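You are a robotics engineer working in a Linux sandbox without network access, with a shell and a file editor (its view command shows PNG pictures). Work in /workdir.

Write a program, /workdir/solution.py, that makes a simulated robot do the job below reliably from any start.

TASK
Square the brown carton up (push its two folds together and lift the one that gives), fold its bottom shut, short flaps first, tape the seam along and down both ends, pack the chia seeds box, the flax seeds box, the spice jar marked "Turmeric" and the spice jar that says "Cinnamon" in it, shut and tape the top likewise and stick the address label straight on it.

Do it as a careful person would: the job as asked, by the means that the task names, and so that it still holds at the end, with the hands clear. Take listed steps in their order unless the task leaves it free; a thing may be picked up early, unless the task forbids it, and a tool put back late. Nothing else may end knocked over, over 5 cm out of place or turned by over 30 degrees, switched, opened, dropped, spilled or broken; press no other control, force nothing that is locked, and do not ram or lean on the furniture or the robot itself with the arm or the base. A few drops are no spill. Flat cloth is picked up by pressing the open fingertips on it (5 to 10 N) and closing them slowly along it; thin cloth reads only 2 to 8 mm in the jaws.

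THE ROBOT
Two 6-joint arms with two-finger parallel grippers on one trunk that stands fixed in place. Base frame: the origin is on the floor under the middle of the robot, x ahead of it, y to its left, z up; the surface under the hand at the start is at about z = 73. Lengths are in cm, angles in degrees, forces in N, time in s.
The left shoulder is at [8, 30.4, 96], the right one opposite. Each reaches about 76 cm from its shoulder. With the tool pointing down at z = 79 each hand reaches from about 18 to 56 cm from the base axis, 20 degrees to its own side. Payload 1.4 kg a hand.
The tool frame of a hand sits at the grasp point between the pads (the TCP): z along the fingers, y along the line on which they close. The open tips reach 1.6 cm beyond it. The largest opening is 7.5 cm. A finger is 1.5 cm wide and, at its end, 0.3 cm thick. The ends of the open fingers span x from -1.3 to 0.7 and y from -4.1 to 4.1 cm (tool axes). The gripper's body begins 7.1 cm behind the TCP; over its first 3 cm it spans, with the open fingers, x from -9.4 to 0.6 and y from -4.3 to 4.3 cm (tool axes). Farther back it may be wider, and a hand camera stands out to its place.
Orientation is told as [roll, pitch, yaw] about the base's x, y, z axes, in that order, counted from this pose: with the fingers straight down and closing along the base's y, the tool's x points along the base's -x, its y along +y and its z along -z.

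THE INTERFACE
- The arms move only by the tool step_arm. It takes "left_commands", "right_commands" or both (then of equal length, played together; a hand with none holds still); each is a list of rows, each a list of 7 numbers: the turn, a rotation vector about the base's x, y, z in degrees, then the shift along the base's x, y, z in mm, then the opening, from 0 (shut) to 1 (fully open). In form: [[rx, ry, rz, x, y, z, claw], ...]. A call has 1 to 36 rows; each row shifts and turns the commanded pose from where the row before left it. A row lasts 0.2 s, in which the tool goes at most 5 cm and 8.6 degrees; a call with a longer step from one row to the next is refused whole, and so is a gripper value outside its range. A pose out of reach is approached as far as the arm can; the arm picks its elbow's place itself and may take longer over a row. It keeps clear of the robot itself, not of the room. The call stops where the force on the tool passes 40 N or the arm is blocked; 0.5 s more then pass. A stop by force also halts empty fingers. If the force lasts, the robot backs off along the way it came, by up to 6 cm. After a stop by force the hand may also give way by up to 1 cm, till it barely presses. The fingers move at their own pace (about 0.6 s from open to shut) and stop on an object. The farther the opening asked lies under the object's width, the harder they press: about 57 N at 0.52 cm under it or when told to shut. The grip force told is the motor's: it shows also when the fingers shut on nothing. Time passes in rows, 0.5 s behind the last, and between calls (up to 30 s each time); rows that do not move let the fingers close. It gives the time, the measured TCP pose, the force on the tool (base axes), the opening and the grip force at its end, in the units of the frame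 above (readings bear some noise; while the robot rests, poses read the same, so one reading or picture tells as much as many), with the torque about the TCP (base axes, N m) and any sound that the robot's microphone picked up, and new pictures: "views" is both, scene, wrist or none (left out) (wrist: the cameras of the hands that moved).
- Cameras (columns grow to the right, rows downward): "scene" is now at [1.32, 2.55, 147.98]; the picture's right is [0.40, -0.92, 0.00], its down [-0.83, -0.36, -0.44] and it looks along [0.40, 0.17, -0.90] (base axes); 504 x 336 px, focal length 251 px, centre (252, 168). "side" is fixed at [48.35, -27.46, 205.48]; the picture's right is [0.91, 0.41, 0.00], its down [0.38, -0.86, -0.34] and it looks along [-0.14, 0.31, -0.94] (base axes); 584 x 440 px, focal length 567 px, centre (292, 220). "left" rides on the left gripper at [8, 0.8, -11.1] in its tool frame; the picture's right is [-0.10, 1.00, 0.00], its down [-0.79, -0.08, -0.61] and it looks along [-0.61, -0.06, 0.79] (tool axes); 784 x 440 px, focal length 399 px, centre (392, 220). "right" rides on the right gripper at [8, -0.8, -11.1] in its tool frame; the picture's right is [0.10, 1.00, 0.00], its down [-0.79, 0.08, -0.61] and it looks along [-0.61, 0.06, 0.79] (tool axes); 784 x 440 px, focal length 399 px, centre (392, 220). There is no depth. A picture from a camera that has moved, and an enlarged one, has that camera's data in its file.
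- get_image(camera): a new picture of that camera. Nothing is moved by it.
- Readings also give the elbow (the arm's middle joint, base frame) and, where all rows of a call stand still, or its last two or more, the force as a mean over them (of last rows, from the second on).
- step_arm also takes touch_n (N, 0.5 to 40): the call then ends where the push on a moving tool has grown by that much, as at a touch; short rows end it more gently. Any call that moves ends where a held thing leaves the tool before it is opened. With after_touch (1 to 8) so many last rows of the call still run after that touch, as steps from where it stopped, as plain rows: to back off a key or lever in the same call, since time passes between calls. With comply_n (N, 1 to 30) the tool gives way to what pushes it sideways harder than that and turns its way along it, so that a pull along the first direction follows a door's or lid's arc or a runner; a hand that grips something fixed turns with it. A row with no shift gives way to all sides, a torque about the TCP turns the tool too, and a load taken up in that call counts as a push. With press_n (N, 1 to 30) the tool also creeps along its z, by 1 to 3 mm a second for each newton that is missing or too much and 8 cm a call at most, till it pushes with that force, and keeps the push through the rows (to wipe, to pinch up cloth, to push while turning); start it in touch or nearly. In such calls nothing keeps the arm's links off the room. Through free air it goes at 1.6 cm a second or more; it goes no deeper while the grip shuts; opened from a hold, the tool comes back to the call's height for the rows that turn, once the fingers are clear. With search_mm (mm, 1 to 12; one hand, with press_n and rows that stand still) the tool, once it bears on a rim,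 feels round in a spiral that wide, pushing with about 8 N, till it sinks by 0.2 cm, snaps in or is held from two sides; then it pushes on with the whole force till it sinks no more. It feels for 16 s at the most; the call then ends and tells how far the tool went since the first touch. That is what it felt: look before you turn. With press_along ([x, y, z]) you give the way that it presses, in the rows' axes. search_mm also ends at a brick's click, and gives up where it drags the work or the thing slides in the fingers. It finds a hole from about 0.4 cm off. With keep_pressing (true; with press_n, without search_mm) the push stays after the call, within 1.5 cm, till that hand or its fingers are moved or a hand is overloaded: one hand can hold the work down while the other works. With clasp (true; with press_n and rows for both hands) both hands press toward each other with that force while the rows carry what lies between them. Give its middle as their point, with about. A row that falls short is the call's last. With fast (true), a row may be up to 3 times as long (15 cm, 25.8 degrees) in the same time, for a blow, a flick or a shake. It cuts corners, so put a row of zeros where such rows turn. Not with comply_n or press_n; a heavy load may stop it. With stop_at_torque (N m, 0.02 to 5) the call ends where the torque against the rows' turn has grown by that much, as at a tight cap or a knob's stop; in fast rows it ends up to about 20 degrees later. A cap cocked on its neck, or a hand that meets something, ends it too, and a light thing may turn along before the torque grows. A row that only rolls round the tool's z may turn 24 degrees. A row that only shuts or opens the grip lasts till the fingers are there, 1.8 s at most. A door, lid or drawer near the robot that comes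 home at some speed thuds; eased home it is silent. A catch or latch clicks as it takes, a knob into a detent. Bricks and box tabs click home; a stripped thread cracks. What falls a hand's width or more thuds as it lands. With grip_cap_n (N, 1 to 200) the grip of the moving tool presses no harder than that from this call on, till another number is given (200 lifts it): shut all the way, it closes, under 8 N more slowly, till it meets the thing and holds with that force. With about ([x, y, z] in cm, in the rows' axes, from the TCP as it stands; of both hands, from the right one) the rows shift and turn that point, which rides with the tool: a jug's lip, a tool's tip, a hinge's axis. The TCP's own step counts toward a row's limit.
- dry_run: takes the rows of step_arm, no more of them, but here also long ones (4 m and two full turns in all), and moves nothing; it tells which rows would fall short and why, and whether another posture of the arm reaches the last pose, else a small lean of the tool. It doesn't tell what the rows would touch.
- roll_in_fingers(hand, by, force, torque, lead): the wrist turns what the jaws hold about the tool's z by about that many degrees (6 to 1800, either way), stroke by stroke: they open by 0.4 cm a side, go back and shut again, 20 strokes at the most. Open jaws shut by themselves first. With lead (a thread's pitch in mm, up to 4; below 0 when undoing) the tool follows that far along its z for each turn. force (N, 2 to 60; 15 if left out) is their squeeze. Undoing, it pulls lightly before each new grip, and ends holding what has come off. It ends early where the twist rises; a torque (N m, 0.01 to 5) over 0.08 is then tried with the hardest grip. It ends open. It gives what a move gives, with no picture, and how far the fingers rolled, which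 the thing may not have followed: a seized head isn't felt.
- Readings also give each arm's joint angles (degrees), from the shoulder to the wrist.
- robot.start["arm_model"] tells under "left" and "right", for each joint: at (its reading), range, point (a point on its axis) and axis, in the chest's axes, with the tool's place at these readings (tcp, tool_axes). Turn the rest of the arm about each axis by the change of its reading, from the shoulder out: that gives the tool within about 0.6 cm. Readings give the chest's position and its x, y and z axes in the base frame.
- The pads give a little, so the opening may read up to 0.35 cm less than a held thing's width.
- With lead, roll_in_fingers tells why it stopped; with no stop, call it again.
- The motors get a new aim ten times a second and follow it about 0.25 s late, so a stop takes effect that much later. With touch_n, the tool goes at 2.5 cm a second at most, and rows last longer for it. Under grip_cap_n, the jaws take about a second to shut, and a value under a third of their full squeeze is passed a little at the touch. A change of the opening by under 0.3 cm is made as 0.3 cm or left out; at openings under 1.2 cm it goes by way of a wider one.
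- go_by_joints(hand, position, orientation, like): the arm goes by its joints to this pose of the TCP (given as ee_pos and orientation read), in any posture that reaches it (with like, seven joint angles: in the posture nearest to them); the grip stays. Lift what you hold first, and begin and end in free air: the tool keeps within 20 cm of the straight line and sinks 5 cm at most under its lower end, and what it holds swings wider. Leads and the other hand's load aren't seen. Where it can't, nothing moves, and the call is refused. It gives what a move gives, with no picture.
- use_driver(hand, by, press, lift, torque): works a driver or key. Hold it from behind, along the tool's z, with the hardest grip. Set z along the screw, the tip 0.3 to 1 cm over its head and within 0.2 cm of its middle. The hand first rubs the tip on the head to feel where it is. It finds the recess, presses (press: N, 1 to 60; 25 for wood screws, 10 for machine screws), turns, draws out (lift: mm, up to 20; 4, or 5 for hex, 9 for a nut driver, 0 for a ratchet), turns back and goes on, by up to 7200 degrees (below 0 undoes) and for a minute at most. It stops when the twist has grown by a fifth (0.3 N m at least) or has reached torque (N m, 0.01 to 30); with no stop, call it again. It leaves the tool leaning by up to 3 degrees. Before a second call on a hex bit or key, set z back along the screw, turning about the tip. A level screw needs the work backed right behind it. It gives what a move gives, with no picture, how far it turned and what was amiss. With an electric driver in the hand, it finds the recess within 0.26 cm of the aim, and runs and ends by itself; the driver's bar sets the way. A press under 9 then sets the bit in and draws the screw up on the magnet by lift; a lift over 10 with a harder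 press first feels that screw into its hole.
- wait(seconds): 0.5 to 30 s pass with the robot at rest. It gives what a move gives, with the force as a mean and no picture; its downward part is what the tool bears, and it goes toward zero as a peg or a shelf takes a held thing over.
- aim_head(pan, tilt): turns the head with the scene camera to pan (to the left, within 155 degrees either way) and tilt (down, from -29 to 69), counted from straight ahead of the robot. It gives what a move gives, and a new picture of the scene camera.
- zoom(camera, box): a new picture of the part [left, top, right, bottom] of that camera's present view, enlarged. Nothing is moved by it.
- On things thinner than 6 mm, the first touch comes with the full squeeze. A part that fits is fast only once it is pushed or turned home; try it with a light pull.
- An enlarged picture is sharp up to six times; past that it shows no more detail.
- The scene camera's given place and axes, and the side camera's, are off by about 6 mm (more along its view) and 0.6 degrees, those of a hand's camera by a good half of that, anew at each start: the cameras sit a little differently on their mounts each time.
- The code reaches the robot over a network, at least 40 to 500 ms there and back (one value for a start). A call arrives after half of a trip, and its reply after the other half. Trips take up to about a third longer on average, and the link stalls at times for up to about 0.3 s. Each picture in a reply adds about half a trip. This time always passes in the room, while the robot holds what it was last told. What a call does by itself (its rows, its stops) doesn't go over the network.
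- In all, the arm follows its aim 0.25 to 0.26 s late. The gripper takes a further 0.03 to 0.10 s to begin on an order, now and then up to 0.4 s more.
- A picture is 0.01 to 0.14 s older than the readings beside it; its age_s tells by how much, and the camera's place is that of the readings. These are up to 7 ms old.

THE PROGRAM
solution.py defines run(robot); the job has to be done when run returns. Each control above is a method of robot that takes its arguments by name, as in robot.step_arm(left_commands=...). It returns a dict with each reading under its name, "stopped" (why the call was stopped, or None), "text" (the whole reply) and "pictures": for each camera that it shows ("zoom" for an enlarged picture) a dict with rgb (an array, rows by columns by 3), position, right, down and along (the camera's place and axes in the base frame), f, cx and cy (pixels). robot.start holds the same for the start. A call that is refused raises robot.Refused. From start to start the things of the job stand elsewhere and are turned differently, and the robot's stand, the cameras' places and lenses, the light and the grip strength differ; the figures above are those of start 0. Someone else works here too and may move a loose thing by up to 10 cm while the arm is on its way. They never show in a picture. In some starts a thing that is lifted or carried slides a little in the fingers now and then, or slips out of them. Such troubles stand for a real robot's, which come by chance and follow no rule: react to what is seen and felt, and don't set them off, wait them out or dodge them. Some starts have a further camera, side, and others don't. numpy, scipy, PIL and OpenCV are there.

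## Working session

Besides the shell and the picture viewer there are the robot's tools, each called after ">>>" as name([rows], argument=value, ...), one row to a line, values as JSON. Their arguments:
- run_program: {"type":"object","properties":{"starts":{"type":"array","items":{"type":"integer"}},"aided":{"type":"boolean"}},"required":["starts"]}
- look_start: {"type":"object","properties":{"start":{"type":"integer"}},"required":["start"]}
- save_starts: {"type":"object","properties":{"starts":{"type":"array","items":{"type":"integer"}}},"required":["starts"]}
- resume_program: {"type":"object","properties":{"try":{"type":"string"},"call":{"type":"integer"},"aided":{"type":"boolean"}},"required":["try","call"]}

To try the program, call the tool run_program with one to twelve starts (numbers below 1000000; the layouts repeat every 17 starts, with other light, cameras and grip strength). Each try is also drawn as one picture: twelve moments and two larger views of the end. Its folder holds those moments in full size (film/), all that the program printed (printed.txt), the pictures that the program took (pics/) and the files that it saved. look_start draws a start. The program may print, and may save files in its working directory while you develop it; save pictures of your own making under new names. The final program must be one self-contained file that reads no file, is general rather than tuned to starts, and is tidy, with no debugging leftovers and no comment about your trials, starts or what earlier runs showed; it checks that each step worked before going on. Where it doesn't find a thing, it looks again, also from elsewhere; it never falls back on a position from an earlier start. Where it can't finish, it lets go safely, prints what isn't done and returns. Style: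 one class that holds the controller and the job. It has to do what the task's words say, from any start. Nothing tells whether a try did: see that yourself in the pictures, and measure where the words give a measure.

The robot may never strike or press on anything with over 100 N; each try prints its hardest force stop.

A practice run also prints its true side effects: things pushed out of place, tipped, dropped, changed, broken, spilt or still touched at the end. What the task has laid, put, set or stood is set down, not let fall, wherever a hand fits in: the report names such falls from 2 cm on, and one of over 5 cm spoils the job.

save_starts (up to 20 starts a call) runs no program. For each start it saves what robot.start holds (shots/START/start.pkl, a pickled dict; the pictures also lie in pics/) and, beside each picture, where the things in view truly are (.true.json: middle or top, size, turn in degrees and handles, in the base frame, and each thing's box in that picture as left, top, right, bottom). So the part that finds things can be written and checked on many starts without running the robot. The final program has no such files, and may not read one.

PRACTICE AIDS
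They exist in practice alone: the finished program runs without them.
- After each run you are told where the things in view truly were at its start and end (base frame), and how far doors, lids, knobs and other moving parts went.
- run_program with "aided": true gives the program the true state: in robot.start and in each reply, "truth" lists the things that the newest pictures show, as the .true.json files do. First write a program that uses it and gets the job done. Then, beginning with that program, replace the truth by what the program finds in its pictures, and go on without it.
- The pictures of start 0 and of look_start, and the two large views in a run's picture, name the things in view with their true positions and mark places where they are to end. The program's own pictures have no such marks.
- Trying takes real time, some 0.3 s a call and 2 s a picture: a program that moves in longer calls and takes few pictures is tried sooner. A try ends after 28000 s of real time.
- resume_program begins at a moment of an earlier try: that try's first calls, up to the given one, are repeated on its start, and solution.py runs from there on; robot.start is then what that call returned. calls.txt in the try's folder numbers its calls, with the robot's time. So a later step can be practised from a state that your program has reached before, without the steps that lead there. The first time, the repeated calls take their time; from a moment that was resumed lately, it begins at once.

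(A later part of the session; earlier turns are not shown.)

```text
start 232: the program ran to its end; ended at 1576 s after 569 calls; force stops 0; side effects: none; picture: runs/137_start232/film.png
truly, at the start (base frame, cm): brown carton middle [41.4, -8.6, 73.2], turned -72.0 degrees; chia seeds box middle [46.1, 31.5, 77.2], turned -137.0 degrees; brown carton inside top [37.3, -9.9, 79.8], turned -72.0 degrees; flax seeds box middle [37.8, 24.7, 77.2], turned -146.0 degrees; spice jar middle [40.6, 37.9, 77.0], turned -131.0 degrees; spice jar middle [32.4, 31.3, 77.0], turned -149.0 degrees; address label middle [48.4, 20.3, 81.0], turned -141.0 degrees; lid middle [32.4, 31.3, 79.9], turned -149.0 degrees; lid middle [40.6, 37.9, 79.9], turned -131.0 degrees; brown carton left bottom flap middle [33.2, -8.5, 73.8], turned to 0.0 degrees (shut 90.0, open 0.0); parcel parts tray middle [44.6, 25.1, 73.4], turned -141.0 degrees; brown carton front bottom flap middle [33.6, -11.1, 73.2], turned to 0.0 degrees (shut 90.0, open 0.0); brown carton left wall middle [40.6, -6.2, 73.8], turned to 2.0 degrees (shut 90.0, open 0.0); label feeder middle [50.8, 17.4, 77.2], turned -141.0 degrees; brown carton left top flap middle [48.0, -3.9, 73.8], turned to 0.0 degrees (shut 90.0, open 0.0); brown carton front top flap middle [49.1, -6.1, 73.2], turned to 0.0 degrees (shut 90.0, open 0.0)
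truly, at the end (base frame, cm): brown carton middle [52.4, -14.8, 78.0], turned -49.0 degrees; chia seeds box middle [52.5, -19.6, 77.4], turned -139.0 degrees; brown carton inside top [47.4, -19.2, 73.8], turned -49.0 degrees; flax seeds box middle [47.0, -15.3, 77.4], turned -140.0 degrees; spice jar middle [46.5, -22.3, 77.1], turned -24.0 degrees; spice jar middle [42.8, -18.8, 77.2], turned -122.0 degrees; address label middle [49.4, -16.9, 83.0], turned -138.0 degrees; parcel fittings tray middle [44.4, -46.3, 73.4], turned -88.0 degrees; red tape gun middle [44.9, -46.2, 76.4], turned 2.0 degrees; brown carton back wall middle [42.4, -23.6, 78.0], turned to 90.3 degrees (shut 90.0, open 0.0); lid middle [45.9, -24.2, 79.3], turned -24.0 degrees; brown carton back top flap middle [44.9, -21.4, 82.8], turned to 90.2 degrees (shut 90.0, open 0.0)
truly, parts that move: brown carton left bottom flap turns from 90 (shut) to 0 (open) degrees: 0 at the start, -0.2 to 103.8 on the way, 89.6 at the end; brown carton front bottom flap turns from 90 (shut) to 0 (open) degrees: 0 at the start, -0.1 to 90.4 on the way, 90 at the end; brown carton left wall turns from 90 (shut) to 0 (open) degrees: 2 at the start, 2 to 135 on the way, 89.7 at the end; brown carton left top flap turns from 90 (shut) to 0 (open) degrees: 0 at the start, 0 to 97.4 on the way, 89.9 at the end; brown carton front top flap turns from 90 (shut) to 0 (open) degrees: 0 at the start, -9.8 to 90.4 on the way, 90.2 at the end; brown carton back bottom flap turns from 90 (shut) to 0 (open) degrees: 0 at the start, -12.9 to 90.4 on the way, 90 at the end; brown carton back wall turns from 90 (shut) to 0 (open) degrees: 178 at the start, 45 to 178 on the way, 90.3 at the end; brown carton back top flap turns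 from 90 (shut) to 0 (open) degrees: 0 at the start, -5.6 to 90.4 on the way, 90.2 at the end
The carton is packed, taped and labelled.

start 233: the program ran to its end; ended at 1640 s after 569 calls; force stops 0; side effects: none; picture: runs/137_start233/film.png
truly, at the start (base frame, cm): brown carton middle [40.8, -10.3, 73.2], turned 5.0 degrees; chia seeds box middle [40.4, 27.8, 77.2], turned -20.0 degrees; brown carton inside top [41.2, -14.5, 79.8], turned 5.0 degrees; flax seeds box middle [50.2, 23.5, 77.2], turned -29.0 degrees; spice jar middle [37.2, 20.0, 77.0], turned -14.0 degrees; spice jar middle [46.8, 15.7, 77.0], turned -32.0 degrees; address label middle [49.3, 35.0, 81.0], turned -24.0 degrees; brown carton left top flap middle [37.7, -2.8, 73.8], turned to 0.0 degrees (shut 90.0, open 0.0); brown carton left wall middle [38.3, -10.6, 73.8], turned to 2.0 degrees (shut 90.0, open 0.0); brown carton front top flap middle [40.1, -2.2, 73.2], turned to 0.0 degrees (shut 90.0, open 0.0); brown carton left bottom flap middle [39.0, -18.3, 73.8], turned to 0.0 degrees (shut 90.0, open 0.0); lid middle [37.2, 20.0, 79.9], turned -14.0 degrees; brown carton front bottom flap middle [41.5, -18.4, 73.2], turned to 0.0 degrees (shut 90.0, open 0.0); lid middle [46.8, 15.7, 79.9], turned -32.0 degrees; brown carton back top flap middle [53.1, -1.1, 74.0], turned to 0.0 degrees (shut 90.0, open 0.0); brown carton back wall middle [53.8, -9.2, 74.0], turned to 178.0 degrees (shut 90.0, open 0.0)
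truly, at the end (base frame, cm): brown carton middle [51.5, -14.2, 78.0], turned -48.0 degrees; chia seeds box middle [50.6, -19.6, 77.4], turned 44.0 degrees; brown carton inside top [46.5, -18.7, 73.8], turned -48.0 degrees; flax seeds box middle [46.5, -14.7, 77.4], turned 41.0 degrees; spice jar middle [46.5, -23.5, 77.2], turned 44.0 degrees; spice jar middle [42.1, -18.4, 77.2], turned 13.0 degrees; address label middle [48.3, -16.4, 83.0], turned -138.0 degrees; red tape gun middle [43.2, -47.1, 76.4], turned 4.0 degrees; parcel fittings tray middle [43.0, -47.3, 73.4], turned -87.0 degrees; label feeder middle [50.8, 38.4, 77.2], turned -24.0 degrees; brown carton back wall middle [41.6, -23.2, 78.0], turned to 90.5 degrees (shut 90.0, open 0.0); brown carton back top flap middle [44.0, -21.0, 82.8], turned to 90.2 degrees (shut 90.0, open 0.0)
truly, parts that move: brown carton left top flap turns from 90 (shut) to 0 (open) degrees: 0 at the start, 0 to 99.9 on the way, 89.9 at the end; brown carton left wall turns from 90 (shut) to 0 (open) degrees: 2 at the start, 2 to 135 on the way, 89.5 at the end; brown carton front top flap turns from 90 (shut) to 0 (open) degrees: 0 at the start, -10.6 to 90.4 on the way, 90.2 at the end; brown carton left bottom flap turns from 90 (shut) to 0 (open) degrees: 0 at the start, -0.2 to 106.1 on the way, 89.6 at the end; brown carton front bottom flap turns from 90 (shut) to 0 (open) degrees: 0 at the start, -1.5 to 90.4 on the way, 90 at the end; brown carton back top flap turns from 90 (shut) to 0 (open) degrees: 0 at the start, 0 to 90.4 on the way, 90.2 at the end; brown carton back wall turns from 90 (shut) to 0 (open) degrees: 178 at the start, 45 to 178 on the way, 90.5 at the end; brown carton back bottom flap turns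 from 90 (shut) to 0 (open) degrees: 0 at the start, -12.3 to 90.4 on the way, 90 at the end
The carton is packed, taped and labelled.

start 234: the program ran to its end; ended at 1494 s after 558 calls; force stops 0; side effects: none; picture: runs/137_start234/film.png
truly, at the start (base frame, cm): brown carton middle [51.3, -6.9, 73.2], turned -70.0 degrees; chia seeds box middle [55.8, 38.9, 77.2], turned -172.0 degrees; brown carton inside top [47.3, -8.3, 79.8], turned -70.0 degrees; flax seeds box middle [45.1, 38.1, 77.2], turned 179.0 degrees; spice jar middle [55.0, 47.3, 77.0], turned -166.0 degrees; spice jar middle [44.5, 46.6, 77.0], turned 176.0 degrees; address label middle [51.3, 28.4, 81.0], turned -176.0 degrees; brown carton left bottom flap middle [43.1, -7.1, 73.8], turned to 0.0 degrees (shut 90.0, open 0.0); lid middle [44.5, 46.6, 79.9], turned 176.0 degrees; brown carton front bottom flap middle [43.6, -9.6, 73.2], turned to 0.0 degrees (shut 90.0, open 0.0); brown carton left wall middle [50.4, -4.5, 73.8], turned to 2.0 degrees (shut 90.0, open 0.0); brown carton back bottom flap middle [48.0, -21.8, 74.0], turned to 0.0 degrees (shut 90.0, open 0.0); lid middle [55.0, 47.3, 79.9], turned -166.0 degrees; brown carton left top flap middle [57.7, -1.9, 73.8], turned to 0.0 degrees (shut 90.0, open 0.0); brown carton front top flap middle [58.9, -4.1, 73.2], turned to 0.0 degrees (shut 90.0, open 0.0); label feeder middle [51.6, 24.6, 77.2], turned -176.0 degrees
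truly, at the end (base frame, cm): brown carton middle [52.8, -14.2, 78.0], turned -48.0 degrees; chia seeds box middle [52.2, -19.2, 77.4], turned -139.0 degrees; brown carton inside top [47.8, -18.7, 73.8], turned -48.0 degrees; flax seeds box middle [47.7, -14.3, 77.4], turned -138.0 degrees; spice jar middle [47.6, -22.9, 77.2], turned -137.0 degrees; spice jar middle [43.5, -18.6, 77.2], turned -173.0 degrees; address label middle [50.2, -16.6, 83.0], turned -138.0 degrees; parcel fittings tray middle [49.2, -45.0, 73.4], turned -86.0 degrees; red tape gun middle [49.0, -44.5, 76.4], turned 5.0 degrees
truly, parts that move: brown carton left bottom flap turns from 90 (shut) to 0 (open) degrees: 0 at the start, 0 to 107 on the way, 89.6 at the end; brown carton front bottom flap turns from 90 (shut) to 0 (open) degrees: 0 at the start, -1.7 to 90.4 on the way, 90 at the end; brown carton left wall turns from 90 (shut) to 0 (open) degrees: 2 at the start, 2 to 135 on the way, 89.6 at the end; brown carton back bottom flap turns from 90 (shut) to 0 (open) degrees: 0 at the start, -13.3 to 90.4 on the way, 90 at the end; brown carton left top flap turns from 90 (shut) to 0 (open) degrees: 0 at the start, 0 to 99.7 on the way, 89.9 at the end; brown carton front top flap turns from 90 (shut) to 0 (open) degrees: 0 at the start, -9.4 to 90.4 on the way, 90.2 at the end; brown carton back wall turns from 90 (shut) to 0 (open) degrees: 178 at the start, 45 to 178 on the way, 90.4 at the end; brown carton back top flap turns from 90 (shut) to 0 (open) degrees: 0 at the start, -0.3 to 90.4 on the way, 90.2 at the end
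The carton is packed, taped and labelled.

start 235: the program ran to its end; ended at 1651 s after 601 calls; force stops 0; side effects: none; picture: runs/137_start235/film.png
truly, at the start (base frame, cm): brown carton middle [39.9, -26.1, 73.2], turned -88.0 degrees; chia seeds box middle [42.0, 12.3, 77.2], turned -93.0 degrees; brown carton inside top [35.7, -26.2, 79.9], turned -88.0 degrees; flax seeds box middle [40.7, 1.6, 77.2], turned -102.0 degrees; spice jar middle [33.5, 13.1, 77.0], turned -87.0 degrees; spice jar middle [32.2, 2.7, 77.0], turned -105.0 degrees; address label middle [51.4, 5.8, 81.0], turned -97.0 degrees; brown carton left bottom flap middle [32.1, -23.8, 73.8], turned to 0.0 degrees (shut 90.0, open 0.0); lid middle [32.2, 2.7, 79.9], turned -105.0 degrees; brown carton front bottom flap middle [31.8, -26.3, 73.2], turned to -0.0 degrees (shut 90.0, open 0.0); brown carton left wall middle [39.8, -23.6, 73.8], turned to 2.0 degrees (shut 90.0, open 0.0); brown carton left top flap middle [47.6, -23.3, 73.8], turned to 0.0 degrees (shut 90.0, open 0.0); lid middle [33.5, 13.1, 79.9], turned -87.0 degrees; brown carton front top flap middle [48.1, -25.8, 73.2], turned to -0.0 degrees (shut 90.0, open 0.0); brown carton back bottom flap middle [32.2, -39.3, 74.0], turned to 0.0 degrees (shut 90.0, open 0.0); brown carton back wall middle [40.3, -39.1, 74.0], turned to 178.0 degrees (shut 90.0, open 0.0)
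truly, at the end (base frame, cm): brown carton middle [50.8, -15.8, 78.0], turned -50.0 degrees; chia seeds box middle [49.6, -20.8, 77.4], turned -141.0 degrees; brown carton inside top [45.6, -20.0, 73.8], turned -50.0 degrees; flax seeds box middle [45.5, -16.5, 77.4], turned 39.0 degrees; spice jar middle [44.9, -24.9, 77.2], turned -176.0 degrees; spice jar middle [40.7, -19.3, 77.2], turned -123.0 degrees; address label middle [47.5, -17.8, 83.0], turned -140.0 degrees; red tape gun middle [42.9, -61.4, 76.4], turned 1.0 degrees; parcel fittings tray middle [43.2, -61.9, 73.4], turned -89.0 degrees; brown carton back wall middle [40.5, -24.3, 78.0], turned to 90.3 degrees (shut 90.0, open 0.0); lid middle [44.8, -24.9, 80.2], turned -176.0 degrees; brown carton back top flap middle [43.1, -22.2, 82.8], turned to 90.2 degrees (shut 90.0, open 0.0)
truly, parts that move: brown carton left bottom flap turns from 90 (shut) to 0 (open) degrees: 0 at the start, -0.6 to 113.4 on the way, 89.6 at the end; brown carton front bottom flap turns from 90 (shut) to 0 (open) degrees: -0 at the start, -0.6 to 90.4 on the way, 90 at the end; brown carton left wall turns from 90 (shut) to 0 (open) degrees: 2 at the start, 2 to 135 on the way, 89.7 at the end; brown carton left top flap turns from 90 (shut) to 0 (open) degrees: 0 at the start, 0 to 99.9 on the way, 89.9 at the end; brown carton front top flap turns from 90 (shut) to 0 (open) degrees: -0 at the start, -10.4 to 90.4 on the way, 90.2 at the end; brown carton back bottom flap turns from 90 (shut) to 0 (open) degrees: 0 at the start, -12.9 to 90.4 on the way, 90 at the end; brown carton back wall turns from 90 (shut) to 0 (open) degrees: 178 at the start, 45 to 178 on the way, 90.3 at the end; brown carton back top flap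 turns from 90 (shut) to 0 (open) degrees: 0 at the start, -0.9 to 90.4 on the way, 90.2 at the end
The carton is packed, taped and labelled.

start 236: the program ran to its end; ended at 577 s after 204 calls; force stops 0; side effects: none; picture: runs/137_start236/film.png
truly, at the start (base frame, cm): brown carton middle [51.7, -17.8, 73.2], turned -101.0 degrees; chia seeds box middle [50.8, 9.1, 77.2], turned 46.0 degrees; brown carton inside top [47.6, -17.0, 79.8], turned -101.0 degrees; flax seeds box middle [58.8, 16.2, 77.2], turned 37.0 degrees; spice jar middle [56.6, 2.9, 77.0], turned 52.0 degrees; spice jar middle [64.4, 9.9, 77.0], turned 34.0 degrees; address label middle [47.9, 20.1, 81.0], turned 42.0 degrees; brown carton left bottom flap middle [44.6, -13.9, 73.8], turned to 0.0 degrees (shut 90.0, open 0.0); brown carton front bottom flap middle [43.7, -16.3, 73.2], turned to 0.0 degrees (shut 90.0, open 0.0); brown carton back bottom flap middle [41.2, -29.0, 74.0], turned to 0.0 degrees (shut 90.0, open 0.0); brown carton left wall middle [52.2, -15.4, 73.8], turned to 2.0 degrees (shut 90.0, open 0.0); label feeder middle [45.4, 23.0, 77.2], turned 42.0 degrees; lid middle [56.6, 2.9, 79.9], turned 52.0 degrees; brown carton back wall middle [49.2, -30.6, 74.0], turned to 178.0 degrees (shut 90.0, open 0.0); brown carton left top flap middle [59.8, -16.9, 73.8], turned to 0.0 degrees (shut 90.0, open 0.0); brown carton front top flap middle [59.7, -19.4, 73.2], turned to 0.0 degrees (shut 90.0, open 0.0)
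truly, at the end (base frame, cm): brown carton middle [52.4, -15.4, 73.5], turned -157.0 degrees; chia seeds box middle [50.8, 9.1, 77.2], turned 46.0 degrees; brown carton inside top [50.6, -11.8, 80.3], turned -157.0 degrees; flax seeds box middle [58.8, 16.2, 77.2], turned 37.0 degrees; spice jar middle [56.6, 2.9, 77.0], turned 52.0 degrees; spice jar middle [64.4, 9.9, 77.0], turned 34.0 degrees; address label middle [47.9, 20.1, 81.0], turned 42.0 degrees; parcel fittings tray middle [53.3, -56.9, 73.4], turned -88.0 degrees; red tape gun middle [53.1, -56.4, 76.4], turned 2.0 degrees; brown carton right top flap middle [45.9, -26.8, 79.6], turned to -0.0 degrees (shut 90.0, open 0.0)
truly, parts that move: brown carton left bottom flap turns from 90 (shut) to 0 (open) degrees: 0 at the start, -0.1 to 0.5 on the way, -0.1 at the end; brown carton front bottom flap turns from 90 (shut) to 0 (open) degrees: 0 at the start, -0.1 to 2.9 on the way, 1.6 at the end; brown carton back bottom flap turns from 90 (shut) to 0 (open) degrees: 0 at the start, -1.3 to 4.8 on the way, -1 at the end; brown carton left wall turns from 90 (shut) to 0 (open) degrees: 2 at the start, 2 to 135 on the way, 79.9 at the end; brown carton back wall turns from 90 (shut) to 0 (open) degrees: 178 at the start, 45 to 178 on the way, 100.1 at the end; brown carton left top flap turns from 90 (shut) to 0 (open) degrees: 0 at the start, 0 to 0 on the way, 0 at the end; brown carton front top flap turns from 90 (shut) to 0 (open) degrees: 0 at the start, 0 to 0.4 on the way, 0.4 at the end; brown carton back top flap turns from 90 (shut) to 0 (open) degrees: 0 at the start, 0 to 0 on the way, 0 at the end
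   TROUBLE did not get hold of the flap
   TROUBLE found no way to push the carton aside
Gave up: found no way to push the carton aside. Not done: stand the carton bottom up, fold
```

```bash
cd /workdir; cat > /tmp/v2.py <<'E'
from S import *
import glob,sys
ims=[]
for f in sorted(glob.glob('/workdir/runs/137_start*/wall?.pkl')):
    s=f.split('start')[1].split('/')[0]+'-'+f[-5]
    p=fetch(f); top=p['top']
    v,u=np.meshgrid(np.linspace(2,-11,195),np.linspace(-8,8,240),indexing='ij')
    P=apply(top,np.stack([0*u+LENGTH/2+BOARD,u,v],-1).reshape(-1,3)).reshape(195,240,3)
    im=sample(p['rgb'],project(p,P)).copy(); cv2.putText(im,s,(5,16),0,.55,(255,255,0),2)
    for d in (0,-3,-5): cv2.line(im,(0,int((2-d)*15)),(12,int((2-d)*15)),(0,255,255),1)
    ims.append(im)
while len(ims)%6: ims.append(0*ims[0])
cv2.imwrite('/workdir/view/a.png',np.vstack([np.hstack(ims[i:i+6]) for i in range(0,len(ims),6)])[...,::-1])
E
./py /tmp/v2.py; ./lg 137_start236 00look 40; echo; sed -n '/09packflax/,/11packcinn/p' runs/137_start232/log.txt | sed 's/  */ /g' | cut -c1-160; cat src/h_carry.py
```

```text
[66] 00looktablover t=159 real=222 cpu=37
 stepped off left [1.18 1.09 1.08 1.06 0.57]
 stepped off right [1.29 1.32 0.15]
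 m q=1.35 at [ 50.4 -17.4 79.8] yaw -95.1 skew 20 up [ 0 0 0 -0] [105] 
 bend to 134
 m q=1.37 at [ 50.4 -16.8 79.8] yaw -94.0 skew 91 up [-0 -0 0 -0] [119] 
[119] 01squaup t=347 real=354 cpu=45
[129] in ['set_upright', 'stand_up', 'take_flap']
 TROUBLE did not get hold of the flap
 found label 0.52 [ 48.81 20.4 311.75] (9.0, 5.8, 7.5)
 found chia seeds box 0.38 [51.49 9.33 44.68] (5.6, 3.6, 7.4)
 found flax seeds box 0.30 [59.96 16.44 36.35] (5.6, 3.6, 7.4)
 found turmeric jar 0.40 [57.75 2.88 -0.01] (4.1, 4.1, 7.4)
 found cinnamon jar 0.37 [65.57 9.95 -0.01] (4.1, 4.1, 7.4)
 SEARCH q=1.37 at [ 46.6 -15.7 79.8] yaw -120.9 skew 68 up [-0 -0 -0 -0] [143] 
 m q=1.35 at [ 40.7 -24.7 79.8] yaw -92.9 skew 66 up [-0 -0 -0 -0] [149] 
 m q=-0.28 at [ 43.8 -23.9 79.8] yaw -89.4 skew 67 up [-0 -0 -0 -0] [157] 
 SEARCH q=1.25 at [ 53.3 -15.8 79.8] yaw -157.5 skew 80 up [-0 -0 -0 -0] [161] 
 why left #7 -4.65: margin -36@0 q=[ 34 82 14 60 73 -125] jump 23 room -2.5@1 (solid -2.5 ball 42/63 at [54 -5 87] box [48 -9 86] [8.8 0.2 3.2]) z=[ 0.17 -0.46 -0.87] x=[0.95 0.3 0.03]
 why left #95 -4.75: margin -37@0 q=[ 34 80 14 62 73 -125] jump 23 room -1.6@1 (solid -1.6 ball 28/63 at [ 55 -13 86] box [ 51 -17 86] [9 0.2 4.8]) z=[ 0.17 -0.46 -0.87] x=[0.95 0.3 0.03]
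[161] in ['set_upright', 'square_up', 'align_carton', 'align_tube', 'shove_carton', 'choose', 'best', 'best']
 TROUBLE found no way to push the carton aside
 found label 0.52 [ 48.8 20.41 311.74] (9.0, 5.8, 7.5)
 found chia seeds box 0.38 [51.51 9.2 41.72] (5.6, 3.6, 7.4)
 found flax seeds box 0.30 [59.96 16.44 36.56] (5.6, 3.6, 7.4)
 found turmeric jar 0.40 [57.76 2.88 -0.02] (4.1, 4.1, 7.4)
 found cinnamon jar 0.36 [65.57 9.94 -0.03] (4.1, 4.1, 7.4)
 SEARCH q=1.25 at [ 53.3 -15.8 79.8] yaw -158.2 skew 80 up [-0 0 -0 -0] [174] 
 why left #7 -4.93: margin -38@0 q=[ 34 82 14 61 72 -125] jump 25 room -2.5@1 (solid -2.5 ball 42/63 at [54 -5 87] box [48 -9 86] [8.8 0.2 3.2]) z=[ 0.16 -0.46 -0.87] x=[0.96 0.29 0.02]
 why left #95 -5.03: margin -39@0 q=[ 34 80 14 62 72 -125] jump 25 room -1.6@1 (solid -1.6 ball 28/63 at [ 55 -12 86] box [ 51 -17 86] [9 0.2 4.8]) z=[ 0.16 -0.46 -0.87] x=[0.96 0.29 0.02]
[174] in ['set_upright', 'align_carton', 'align_tube', 'shove_carton', 'choose', 'best', 'best']
 TROUBLE found no way to push the carton aside
 found label 0.51 [ 48.81 20.4 311.81] (9.0, 5.8, 7.5)
 found chia seeds box 0.39 [51.51 9.2 41.7 ] (5.6, 3.6, 7.4)
 found flax seeds box 0.30 [59.92 16.45 37.25] (5.6, 3.6, 7.4)
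 found turmeric jar 0.39 [57.77 2.88 -0.03] (4.1, 4.1, 7.4)
 found cinnamon jar 0.37 [65.61 9.95 -0.02] (4.1, 4.1, 7.4)
 SEARCH q=1.25 at [ 53.2 -15.9 79.8] yaw -158.1 skew 80 up [-0 -0 -0 -0] [187] 
 why left #7 -4.96: margin -39@0 q=[ 34 82 14 61 72 -125] jump 25 room -2.5@1 (solid -2.5 ball 42/63 at [54 -5 87] box [48 -9 86] [8.8 0.2 3.2]) z=[ 0.16 -0.47 -0.87] x=[0.96 0.29 0.02]
 why left #95 -5.06: margin -39@0 q=[ 34 80 14 62 72 -125] jump 25 room -1.6@1 (solid -1.6 ball 28/63 at [ 55 -12 86] box [ 51 -17 86] [9 0.2 4.8]) z=[ 0.16 -0.47 -0.87] x=[0.96 0.29 0.02]

[359] 09packflaxseedbox t=1005 real=953 cpu=82
 turmeric jar True left 0.38 [-0.17 -0. -0.98] [ 30.74 -13.86 73.7 ]
 check [-0.05 -0.01 0. ] 0.32 255.30
 width 3.85 [ 0.06 -0. -0.11]
 down [-0.07 0.06 -0.06]
 m q=1.08 at [ 35.3 -11.7 78.2] yaw -100.1 skew 90 up [-1. -2. -1. -2.] [381] 
[381] 10packturmjar t=1056 real=1000 cpu=84
 cinnamon jar True left 0.31 [-0.26 -0. -0.97] [32.49 -7.68 73.7 ]
 check [-0.46 -0.43 -0.03] 0.27 240.87
 width 3.85 [-0.09 0.04 0. ]
 down [ 0.07 -0.19 -0.12]
 m q=1.03 at [ 35.4 -11.7 78.2] yaw -100.1 skew 90 up [-3. -2. -1. -2.] [403] 
 SEARCH q=1.17 at [ 35.3 -11.7 78.2] yaw -99.9 skew 90 up [-1. -1. -1. -0.] [407] 
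[407] 11packcinnjar t=1102 real=1057 cpu=99

    # ------------------------------------------------------------ moving the carton between two fingertips

    def carry_carton(self, frames, axle):
        """Tilts the carton through poses with a fingertip on each end wall; axle is their middle in the carton's frame.

        The hands turn along for most of the way; for the rest the carton swings about the fingertips.
        """
        frames = np.concatenate([frames[:1], frames[:1], frames, frames[-1:], frames[-1:]])
        gaps = np.r_[3.5, 2.2, np.full(len(frames) - 4, .25), 2.2, 3.5]
        lifts = np.r_[4, np.zeros(len(frames) - 2), 4]
        panels = moving_panels([dict(self.carton, frame=frame) for frame in frames])
        obstacles = self.obstacles(['carton']) + list(panels.values())
        yaws = np.unwrap(yaw_of(frames), period=360)
        tilts = np.degrees(np.arccos(frames[:, 2, 2].clip(0, 1)))
        lean, swing, roll, lag, turned = grid([30, 42, 54, 66], [15, 35, 55, 75], np.arange(0, 360, 30), [0, .4], [90, 75, 60, 45])
        ways, other = {}, ()
        for hand, side in SIDE.items():
            points = axle - np.outer(side * (LENGTH / 2 + BOARD + gaps), X)
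            tips = (frames[:, :3, :3] @ points[..., None])[..., 0] + frames[:, :3, 3] + np.outer(lifts, Z)
            grips = tool(np.outer(side * sin(lean), X) - np.outer(cos(lean), Z), -Y, np.zeros(3)) @ turn(Z, roll)
            headings = turn(Z, yaws - np.outer(lag, yaws - yaws[-1])) @ turn(X, swing[:, None] - np.minimum(tilts, turned[:, None]))
            cost = abs(lean - 45) / 50 + abs(swing - 45) / 150 + lag / 2 + np.interp(turned, (45, 60, 90), (.8, .2, 0))
            ways[hand] = self.choose('take hold of the carton', hand, shift(tips) @ headings @ grips[:, None],
                                     obstacles, cost, opening=0, tips=6, other=other)
            other = self.along(hand, ways[hand], 0)
        for hand, way in ways.items():
            self.travel(hand, way[0], 0, hold=0)
        self.confirm_carton()
        pushes = {hand: [pushing(place, 10 * SIDE[hand] * frame[:3, 0]) for place, frame in zip(way[2:-2], frames[2:-2])]
                  for hand, way in ways.items()}
        self.follow({hand: way[1:3] for hand, way in ways.items()}, step=.8)
        self.follow({hand: way[:1] for hand, way in pushes.items()}, hold=2)
        self.follow(pushes, step=1, hold=2)
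        self.follow({hand: way[-3:] for hand, way in ways.items()}, step=1)

    def tumble_carton(self, x, y):
        """Tips the standing carton a quarter turn away from the robot and sets it down at a place."""
        start = self.carton['frame']
        level = turn(Z, wrap(-90 - yaw_of(start))) @ start
        tilts, lifts = [0, 12, 24, 36, 48, 60, 70, 80, 90], [.8, 1, 1, 1, 1, .6, 0, -.3, -.3]
        middles = np.interp(tilts, (0, 60, 90), (min(start[0, 3], x), x - 2.5, x))
        frames = [shift(lift * Z) @ resting(self.carton, turn(Y, tilt) @ level, middle, y)
                  for tilt, lift, middle in zip(tilts, lifts, middles)]
        self.carry_carton(np.array([start, shift(.8 * Z) @ start, *frames]), -2.5 * Y)
        self.carton = tipped(dict(self.carton, frame=level), x, y)

    # ------------------------------------------------------------ holding the carton by a flap

    def flap_grips(self, hand, wall, states, gap, aside=0., brush=0.):
        """Rows of poses that take an upper flap between the fingers, go with it through states and leave it.

        The hand comes in so far aside of the flap's first place, and may brush other flaps by so much.
        Returns the rows, their rating and where they grip.
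        """
        half = (WIDTH if wall % 2 else LENGTH) / 2
        places = np.r_[1 - half, np.linspace(2 - half, half - 2, 9), half - 1]
        place, depth, lean, side = grid(places, [3.7, 4.5, 5.2], np.arange(-75, 76, 7.5), [1, -1])
        along = np.outer(sin(lean), X) - np.outer(cos(lean), Z)
        middle = np.column_stack([place, np.full(len(place), -BOARD / 2), depth])
        grips = tool(along, np.cross(np.outer(side, Y), along), middle + TIP * along)
        flap = box(np.eye(4), (-half, -BOARD, -HEIGHT), (half, 0, FLAP))
        free = (box_distance(apply(grips, HAND_BALLS[:, :3]), flap) - HAND_BALLS[:, 3]).min(1) > .4
        free &= abs(place + TIP * sin(lean)) < half - 2.2 + 2 * (abs(place) < half - 1.5)
        backs = np.arange(3, 14, .5)
        drawn = apply(grips[:, None] @ shift(-backs[:, None] * Z), FINGER_BALLS[:, :2] @ np.array([X, Z]))
        too_near = (box_distance(drawn, flap) - FINGER_BALLS[:, 2]).min(-1) < (2 if lying(self.carton) else 1)
        back = backs[too_near.sum(1).clip(0, len(backs) - 1)]
        states = [states[0], states[0], *states, states[-1], states[-1]]
        flaps = np.array([flap_frame(state, wall, state['upper'][wall]) for state in states])
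        flaps[:2] = flaps[:2] @ shift(aside * Y)
        ways = flaps @ grips[free, None]
        ways[:, [0, -1]] = ways[:, [0, -1]] @ shift(-back[free, None, None] * Z)
        panels = [panel for name, panel in moving_panels(states).items() if name != ('upper', wall)]
        openings = np.r_[gap, gap, np.full(len(states) - 4, BOARD), 2, 2]
        rating = self.rate(hand, ways, self.obstacles(['carton']), opening=openings, tips=4)
        hopeful = rating > -.2
        rating[hopeful] = np.minimum(rating[hopeful], self.rate(hand, ways[hopeful], panels, opening=openings, tips=4, other=()) + brush)
        return ways, rating, place[free], depth[free], lean[free]

    def take_flap(self, hand, way, gap):
        self.travel(hand, way[0], gap, hold=0)
        self.confirm_carton()
        self.move(hand, way[1], step=1.2)
        self.move(hand, way[2], opening=0, step=.3, hold=5, grip_cap_n=25)
        if not .08 < self.width(hand) < .7:
            self.leave_flap(hand, way[1::-1], gap)
            raise Trouble('did not get hold of the flap')

    def leave_flap(self, hand, way, gap=2.):
        self.move(hand, way[-2], step=1, hold=0)
        self.grip(hand, gap, hold=2)
        self.move(hand, way[-1], step=1.5, hold=0)

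    def carton_grips(self, hand, wall, states):
        """Ways to hold the carton by a long flap through states, their rating and cost, and the opening to come in with.

        The flap of a lying carton is bent up a little, as the wrist cannot come in level.
        """
        gap = 4.4 if lying(self.carton) else 2.6
        for bend in (10, 15, 20) if lying(self.carton) else (0,):
            bent = [dict(state, upper=state['upper'] - bend * (abs(state['frame'][2, 2]) < .1) * np.eye(4)[wall])
                    for state in states]
            ways, rating, along, depth, _ = self.flap_grips(hand, wall, bent, gap, 4.5 * sin(bend))
            if rating.max() > .3:
                break
        return ways, rating, abs(along) / 20 + depth / 5, gap

    def stand_up(self, x, y, yaw):
        """Lifts the lying carton by its uppermost near flap and stands it on its far end."""
        self.park('right')
        start = self.carton['frame']
        twist = wrap(yaw - yaw_of(start))
        share = np.linspace(0, 1, 10)[1:]
        middles = start[:2, 3] + np.outer(share**2, (x, y) - start[:2, 3])
        frames = [shift(1.5 * Z) @ resting(self.carton, turn(Z, twist * t**2) @ turn(start[:3, 0], -90 * t) @ start, *middle)
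                  for t, middle in zip(share, middles)]
        states = [dict(self.carton, frame=frame) for frame in (start, *frames, shift(-1.7 * Z) @ frames[-1])]
        ways, rating, cost, gap = self.carton_grips('left', uppermost(self.carton), states)
        way = ways[self.best('stand the carton up', rating, cost, lambda k: {'left': ways[k]})]
        self.take_flap('left', way, gap)
        self.move('left', *way[3:-2], step=1.5, hold=2)
        self.carton = dict(self.carton, frame=shift(.2 * Z) @ states[-1]['frame'])
        self.leave_flap('left', way)

    def lead_carton(self, offset, twist):
        """Leads the standing carton by one of its long flaps through as much of a shift and a turn as a hand can."""
        holds = []
        for share in 1, .6, .35:
            states = [moved(self.carton, t * np.r_[offset, 0], t * twist) for t in np.linspace(0, share, 6)]
            for hand, wall in itertools.product(SIDE, (NEAR, FAR)):
                grips = self.carton_grips(hand, wall, states)
                holds.append((min(grips[1].max(), .6) + share / 3, hand, states[-1], grips))
            if max(hold[0] for hold in holds) > .6:
                break
        _, hand, last, (ways, rating, cost, gap) = max(holds, key=lambda hold: hold[0])
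        way = ways[self.best('move the carton', rating, cost, lambda k: {hand: ways[k]})]
        self.take_flap(hand, way, gap)
        self.move(hand, *shift(.3 * Z) @ way[3:-2], step=1, hold=2)
        self.carton = last
        self.leave_flap(hand, way)

    def free_place(self, x, y, yaw):
        """The place nearest to a wished one at which the carton stands clear of the trays and the table's edge."""
        u, v = grid(np.linspace(-1, 1, 7), np.linspace(-1, 1, 7))
        rim = np.column_stack([u * (LENGTH / 2 + BOARD), v * (WIDTH / 2 + BOARD), 0 * u])
        places = np.column_stack(grid(x + np.arange(-4, 12, .5), y + np.arange(-14, 10, .5), [yaw]))
        room = np.minimum(self.floor_room(places, rim), apply(standing(*places.T), rim)[..., 0].min(1) - self.table_edge)
        return places[np.argmin(np.linalg.norm(places[:, :2] - (x, y), axis=1) + 20 * np.maximum(2.2 - room, 0))]

    def place_carton(self, x, y, yaw, slack=1.5):
        """Brings the standing carton to a place; once it is shut, it need not be as close."""
        shut = self.carton['upper'].min() > 78
        for allowed in slack + .8 * shut + .3 * np.arange(5):
            start = self.carton['frame']
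            offset, twist = (x, y) - start[:2, 3], wrap(yaw - yaw_of(start), 180)
            if np.linalg.norm(offset) < 1.2 * allowed and abs(twist) < 3.5 * allowed:
                self.face_carton(yaw)
                return
            if shut:
                self.drag_carton(np.r_[start[:2, 3], yaw_of(start)] + np.linspace(0, np.r_[offset, twist], 9))
            else:
                self.lead_carton(offset, twist)
            self.check_carton(flaps=8 * (self.carton['upper'] > 10) * (not shut))
        raise Trouble('could not bring the carton to its place')

    def face_carton(self, yaw):
        """Names the standing carton's walls so that its yaw is near the given one."""
        carton = self.carton
        if abs(wrap(yaw_of(carton['frame']) - yaw)) > 90:
            self.carton = dict(moved(carton, yaw=180), upper=np.roll(carton['upper'], 2), lower=np.roll(carton['lower'], 2))
```

View /workdir/view/a.png

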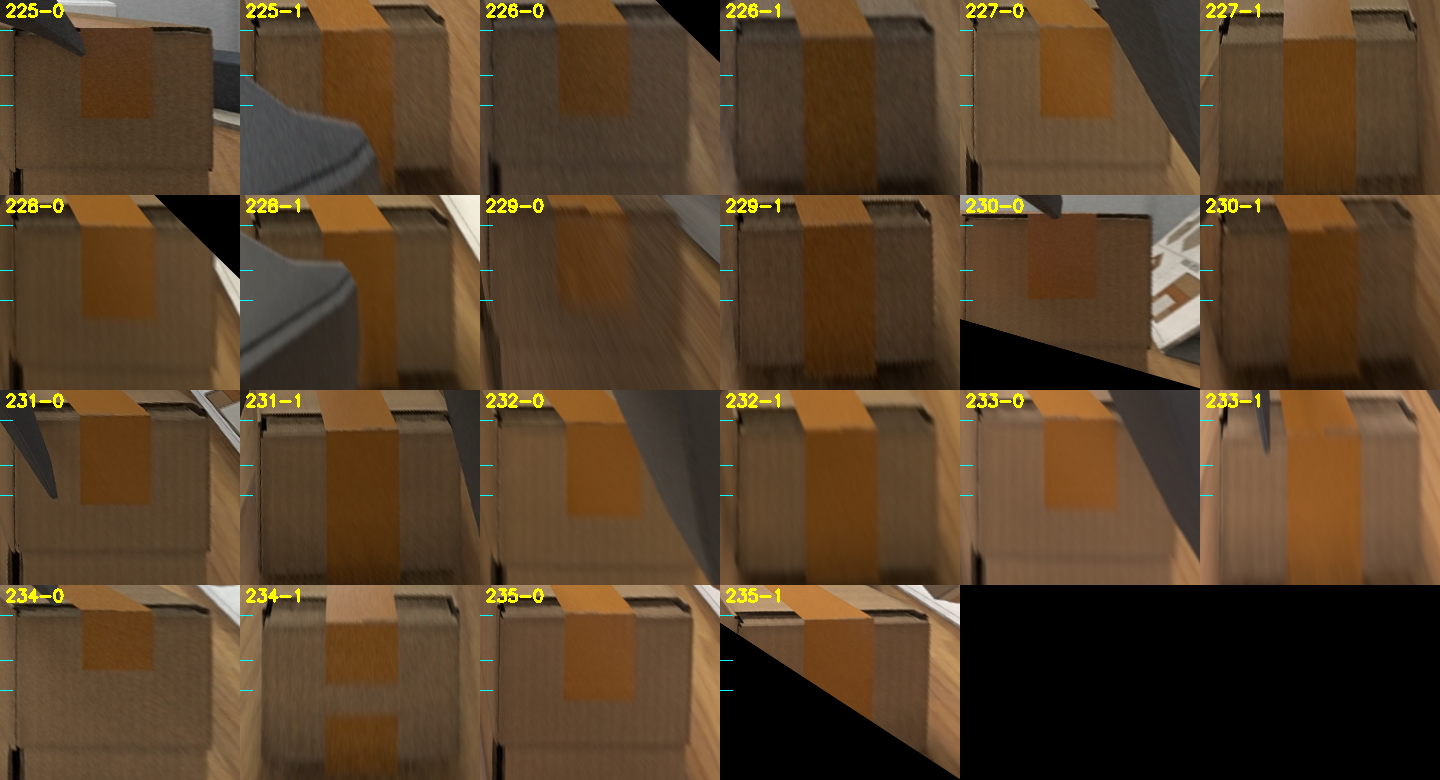

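```bash
cd /workdir; for f in runs/137_start{234,233}/log.txt; do grep "^   roll\|^   tape\|^   gun" $f | sed 's/  */ /g' | tr '\n' '|' | sed 's/ roll //g; s/\]//g; s/\[//g' | cut -c1-1100; echo; done; sed -n 117,162p runs/137_start236/calls.txt | awk '{printf "%s:%s:%s ", $1,$2,substr($4,1,4)}'; ls runs/137_start236/pics | sed -n '30,80p' | tr '\n' ' '; grep -n "confirm\|overlap" runs/137_start236/log.txt | head -12
```

```text
 gun  0.8 -0.12 -0.54 -0.18 0.25 -0.13 0.53|12.72 0.05 -3.98 | 9.98 0.01 -4.11 rip| 9.91 -0.03 -0.52 rip|11.29 0.2 -0.07 |7.61 0.31 0.96 |7.26 0.04 0.79 rip| 1.98 -0.23 0.72 rip, rip|-8.33 -0.1 0.59 rip, rip, rip, rip rip,|-11.25 0.21 -0.64 |-9.56 -0.49 -1.24 rip|-9.56 -0.41 -3.48 rip|-9.67 0.01 -3.92 snap|-13.31 0.3 4.2  | tape -1.22 -0.45 -1.27 -0.45| gun  0.79 -0.12 -0.44 0.21 -0.32 -0.43 0.53|12.73 0.32 -3.92 |10.25 0.19 -3.93 rip|10.18 0.11 -0.83 rip|11.33 0.36 0.01 |7.88 0.19 0.7  | 7.35 -0.26 0.5  rip| 1.66 -0.67 0.42 rip, rip|-9.67 0.04 -0.85 rip, rip, rip, rip rip,|-10.91 0.23 -0.52 |-9.37 -0.48 -1.52 rip|-9.33 -0.54 -3.42 rip|-9.42 -0. -3.7  snap|-13.19 0.27 4.28 | tape -1.23 -0.45 -1.29 -0.47|

 gun  0.3 -0.1 -0.28 -0.62 0.89 -0.3  0.53|12.63 0.26 -4.11 | 9.84 -0. -4.24 rip| 9.77 -0.02 -0.97 rip|11.12 0.36 -0.17 |7.67 0.47 1.22 |7.46 0.42 1.08 rip|2.34 0.28 1.04 rip, rip|-8.2 -0.24 0.96 rip, rip, rip rip, rip,|-11.53 0.3 -0.85 |-10.03 -0.24 -1.01 rip|-10.02 -0.22 -3.89 rip|-10.01 0.19 -4.21 rip, snap|-13.32 0.15 4.18 | tape -1.26 -0.48 -1.33 -0.52| gun  0.48 -0.08 -0.25 -0.05 0.65 0.03 0.48|12.47 0.02 -4.22 | 9.95 -0.09 -4.18 rip| 9.96 -0.05 -1.11 rip|11.26 0.23 -0.06 |7.64 0.2 0.85 | 7.27 -0.05 0.71 rip| 1.87 -0.36 0.66 rip, rip|-8.21 -0.34 0.59 rip, rip, rip, rip rip,|-11.25 0.34 -0.79 |-9.85 -0.37 -1.6  rip|-9.8 -0.41 -4.08 rip|-9.91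 0.04 -4.11 snap|-13.17 0.26 4.07 | tape -1.26 -0.48 -1.34 -0.53|

117:343.5:step 118:347.2:step 119:347.3:zoom 120:349.5:dry_ 121:350.8:step 122:355.5:step 123:360.2:step 124:360.4:zoom 125:363.6:step 126:366.1:step 127:367.1:step 128:368.9:step 129:371.1:step 130:372.1:step 131:374.4:step 132:382.3:step 133:383.6:step 134:383.7:zoom 135:384.0:zoom 136:384.2:zoom 137:384.5:zoom 138:384.8:zoom 139:385.0:zoom 140:392.4:zoom 141:392.7:zoom 142:392.9:zoom 143:393.2:zoom 144:409.9:step 145:417.8:step 146:417.9:zoom 147:425.9:step 148:433.0:step 149:433.1:zoom 150:439.3:step 151:446.6:step 152:451.9:step 153:452.0:zoom 154:457.8:step 155:462.8:step 156:467.5:step 157:467.6:zoom 158:469.5:zoom 159:469.7:zoom 160:470.0:zoom 161:470.2:zoom 162:485.4:step 020_left.png 023_left.json 023_left.png 025_left.json 025_left.png 028_left.json 028_left.png 030_left.json 030_left.png 036_right.json 036_right.png 039_right.json 039_right.png 042_right.json 042_right.png 044_right.json 044_right.png 047_right.json 047_right.png 050_right.json 050_right.png 052_right.json 052_right.png 055_right.json 055_right.png 079_zoom.json 079_zoom.png 081_zoom.json 081_zoom.png 082_zoom.json 082_zoom.png 083_zoom.json 083_zoom.png 084_zoom.json 084_zoom.png 085_zoom.json 085_zoom.png 089_zoom.json 089_zoom.png 096_zoom.json 096_zoom.png 097_zoom.json 097_zoom.png 098_zoom.json 098_zoom.png 099_zoom.json 099_zoom.png 100_zoom.json 100_zoom.png 101_zoom.json 101_zoom.png 14:   confirm carton 0.40 683
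15:   overlap 0.98389965
16:   confirm carton 0.44 290
17:   overlap 0.96315634
22:   confirm carton 0.33 668
23:   overlap 0.9785479
26:   confirm carton 0.17 762
27:   overlap 0.9204895
36:   confirm carton 0.39 869
37:   overlap 0.9681934
39:   confirm carton 0.33 566
40:   overlap 0.980926
```

```bash
cd /workdir && cat > /tmp/t.py <<'E'
from tools.data import *
ims=[label(cv2.resize(pic('137_start236',c),(504,336)),str(c)) for c in (119,124,143,146,149,153,157,161)]
sheet(ims,3)
E
./py /tmp/t.py; ls runs/137_start236/film
```

```text
00_0s.png
01_23s.png
02_46s.png
03_74s.png
04_117s.png
05_151s.png
06_200s.png
07_257s.png
08_326s.png
09_410s.png
10_485s.png
11_577s.png/workdir/S.py:49: RuntimeWarning: invalid value encountered in cast
  im*=min(1.6,235/np.percentile(im,99.5)); p=dict(T[0],rgb=im.clip(0,255).astype(np.uint8),cx=cx,cy=cy)
```

View /workdir/view/a.png

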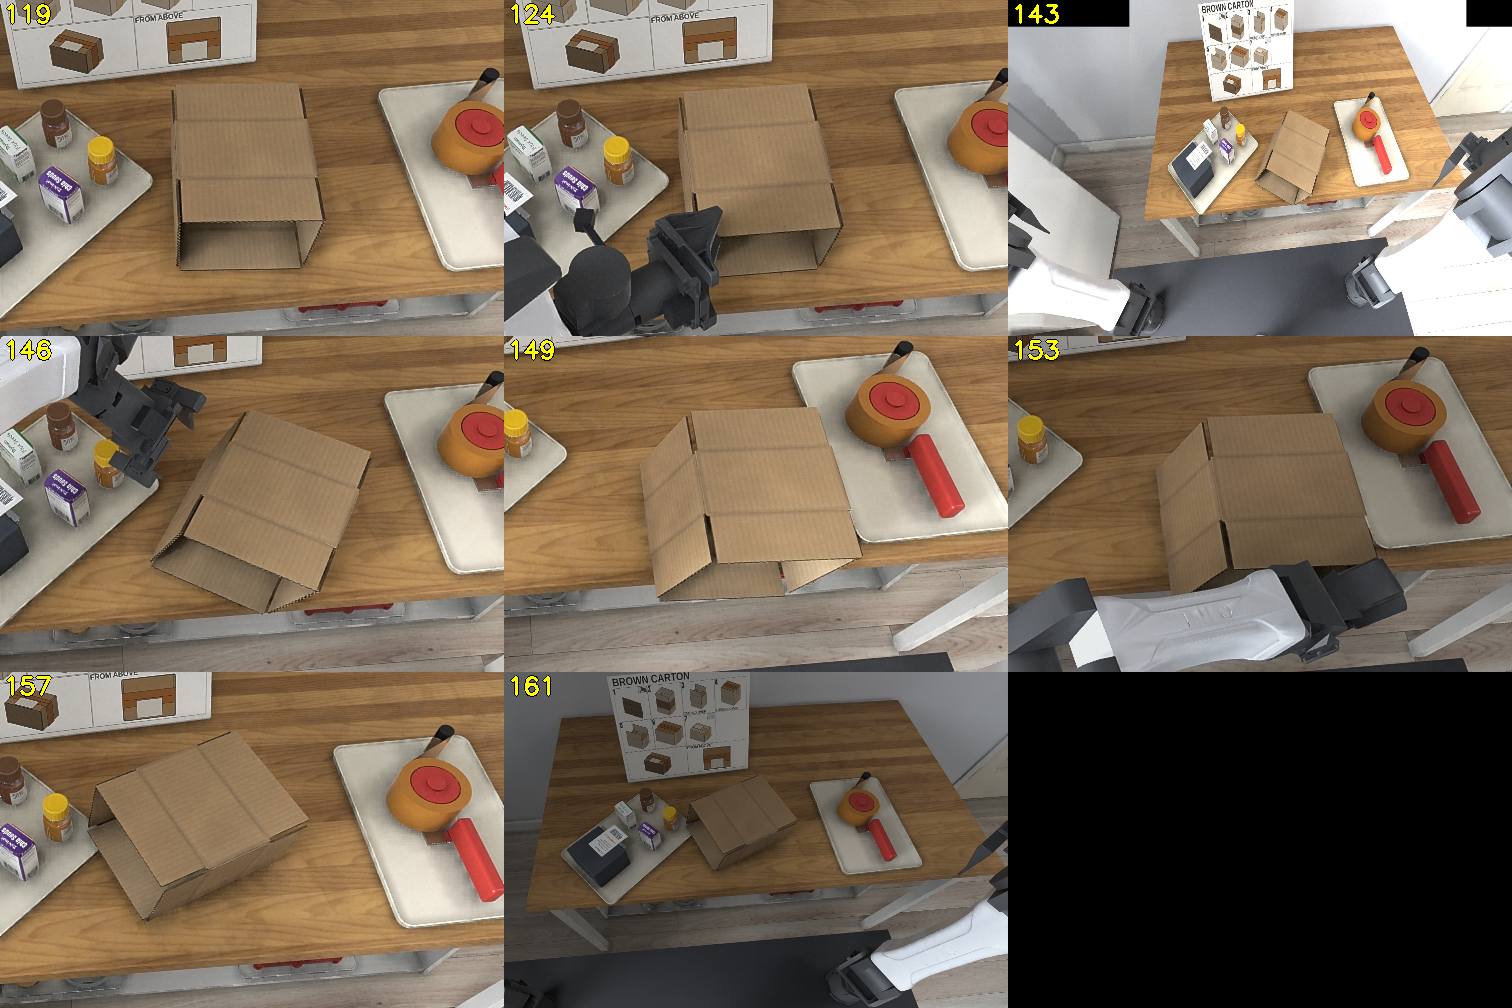

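```bash
cd /workdir && cat dev/su_t.py; cat > dev/t236.py <<'E'
def run(robot):
    b = Dev(robot)
    print('width', b.width('left'), b.reading['left_contact_force'], b.reading['left_joint angles'])
    full(b, 'now'); c = b.carton; F = flap_frame(c, uppermost(c), 0)
    H = np.linalg.inv(F) @ b.hand_pose('left'); print('hand in flap frame', H[:3, 3], 'z', H[:3, 2], 'y', H[:3, 1])
    b.call('get_image', camera='left'); b.snap(4)
E
./build dev/t236.py runs/137_start236/st_0119*
```

```text
class T(Dev):
    def rep(s, tag):
        s.call('get_image', camera='scene')
        c = s.true('brown carton')[0]; w = (s.true('brown carton right wall') or [{'now': -1}])[0]
        print(tag, c['centre'], c['yaw'], c['tilt'], 'skew', w['now'], 'L', s.fingertip('left').round(1), 'F', s.reading['left_contact_force'], 'R', s.fingertip('right').round(1))
    def move(s, hand, *way, **o):
        if hand == 'left' and len(way) > 7 and o.get('hold') == 2:
            s.rep('held')
            for k in range(0, len(way), 2):
                r = super().move(hand, *way[k:k+2], step=1.5, hold=0); s.rep(k + 1); print('     want', (way[k+1][:3,3] + 0*TIP * way[k+1][:3,2]).round(1))
            return r
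        return super().move(hand, *way, **o)
def run(robot):
    b = T(robot); b.reading = robot.start
    b.rep('start')
    b.stand_up(*b.free_place(*FOLDING_PLACE))
    b.rep('end'); print(b.free_place(*FOLDING_PLACE))
```

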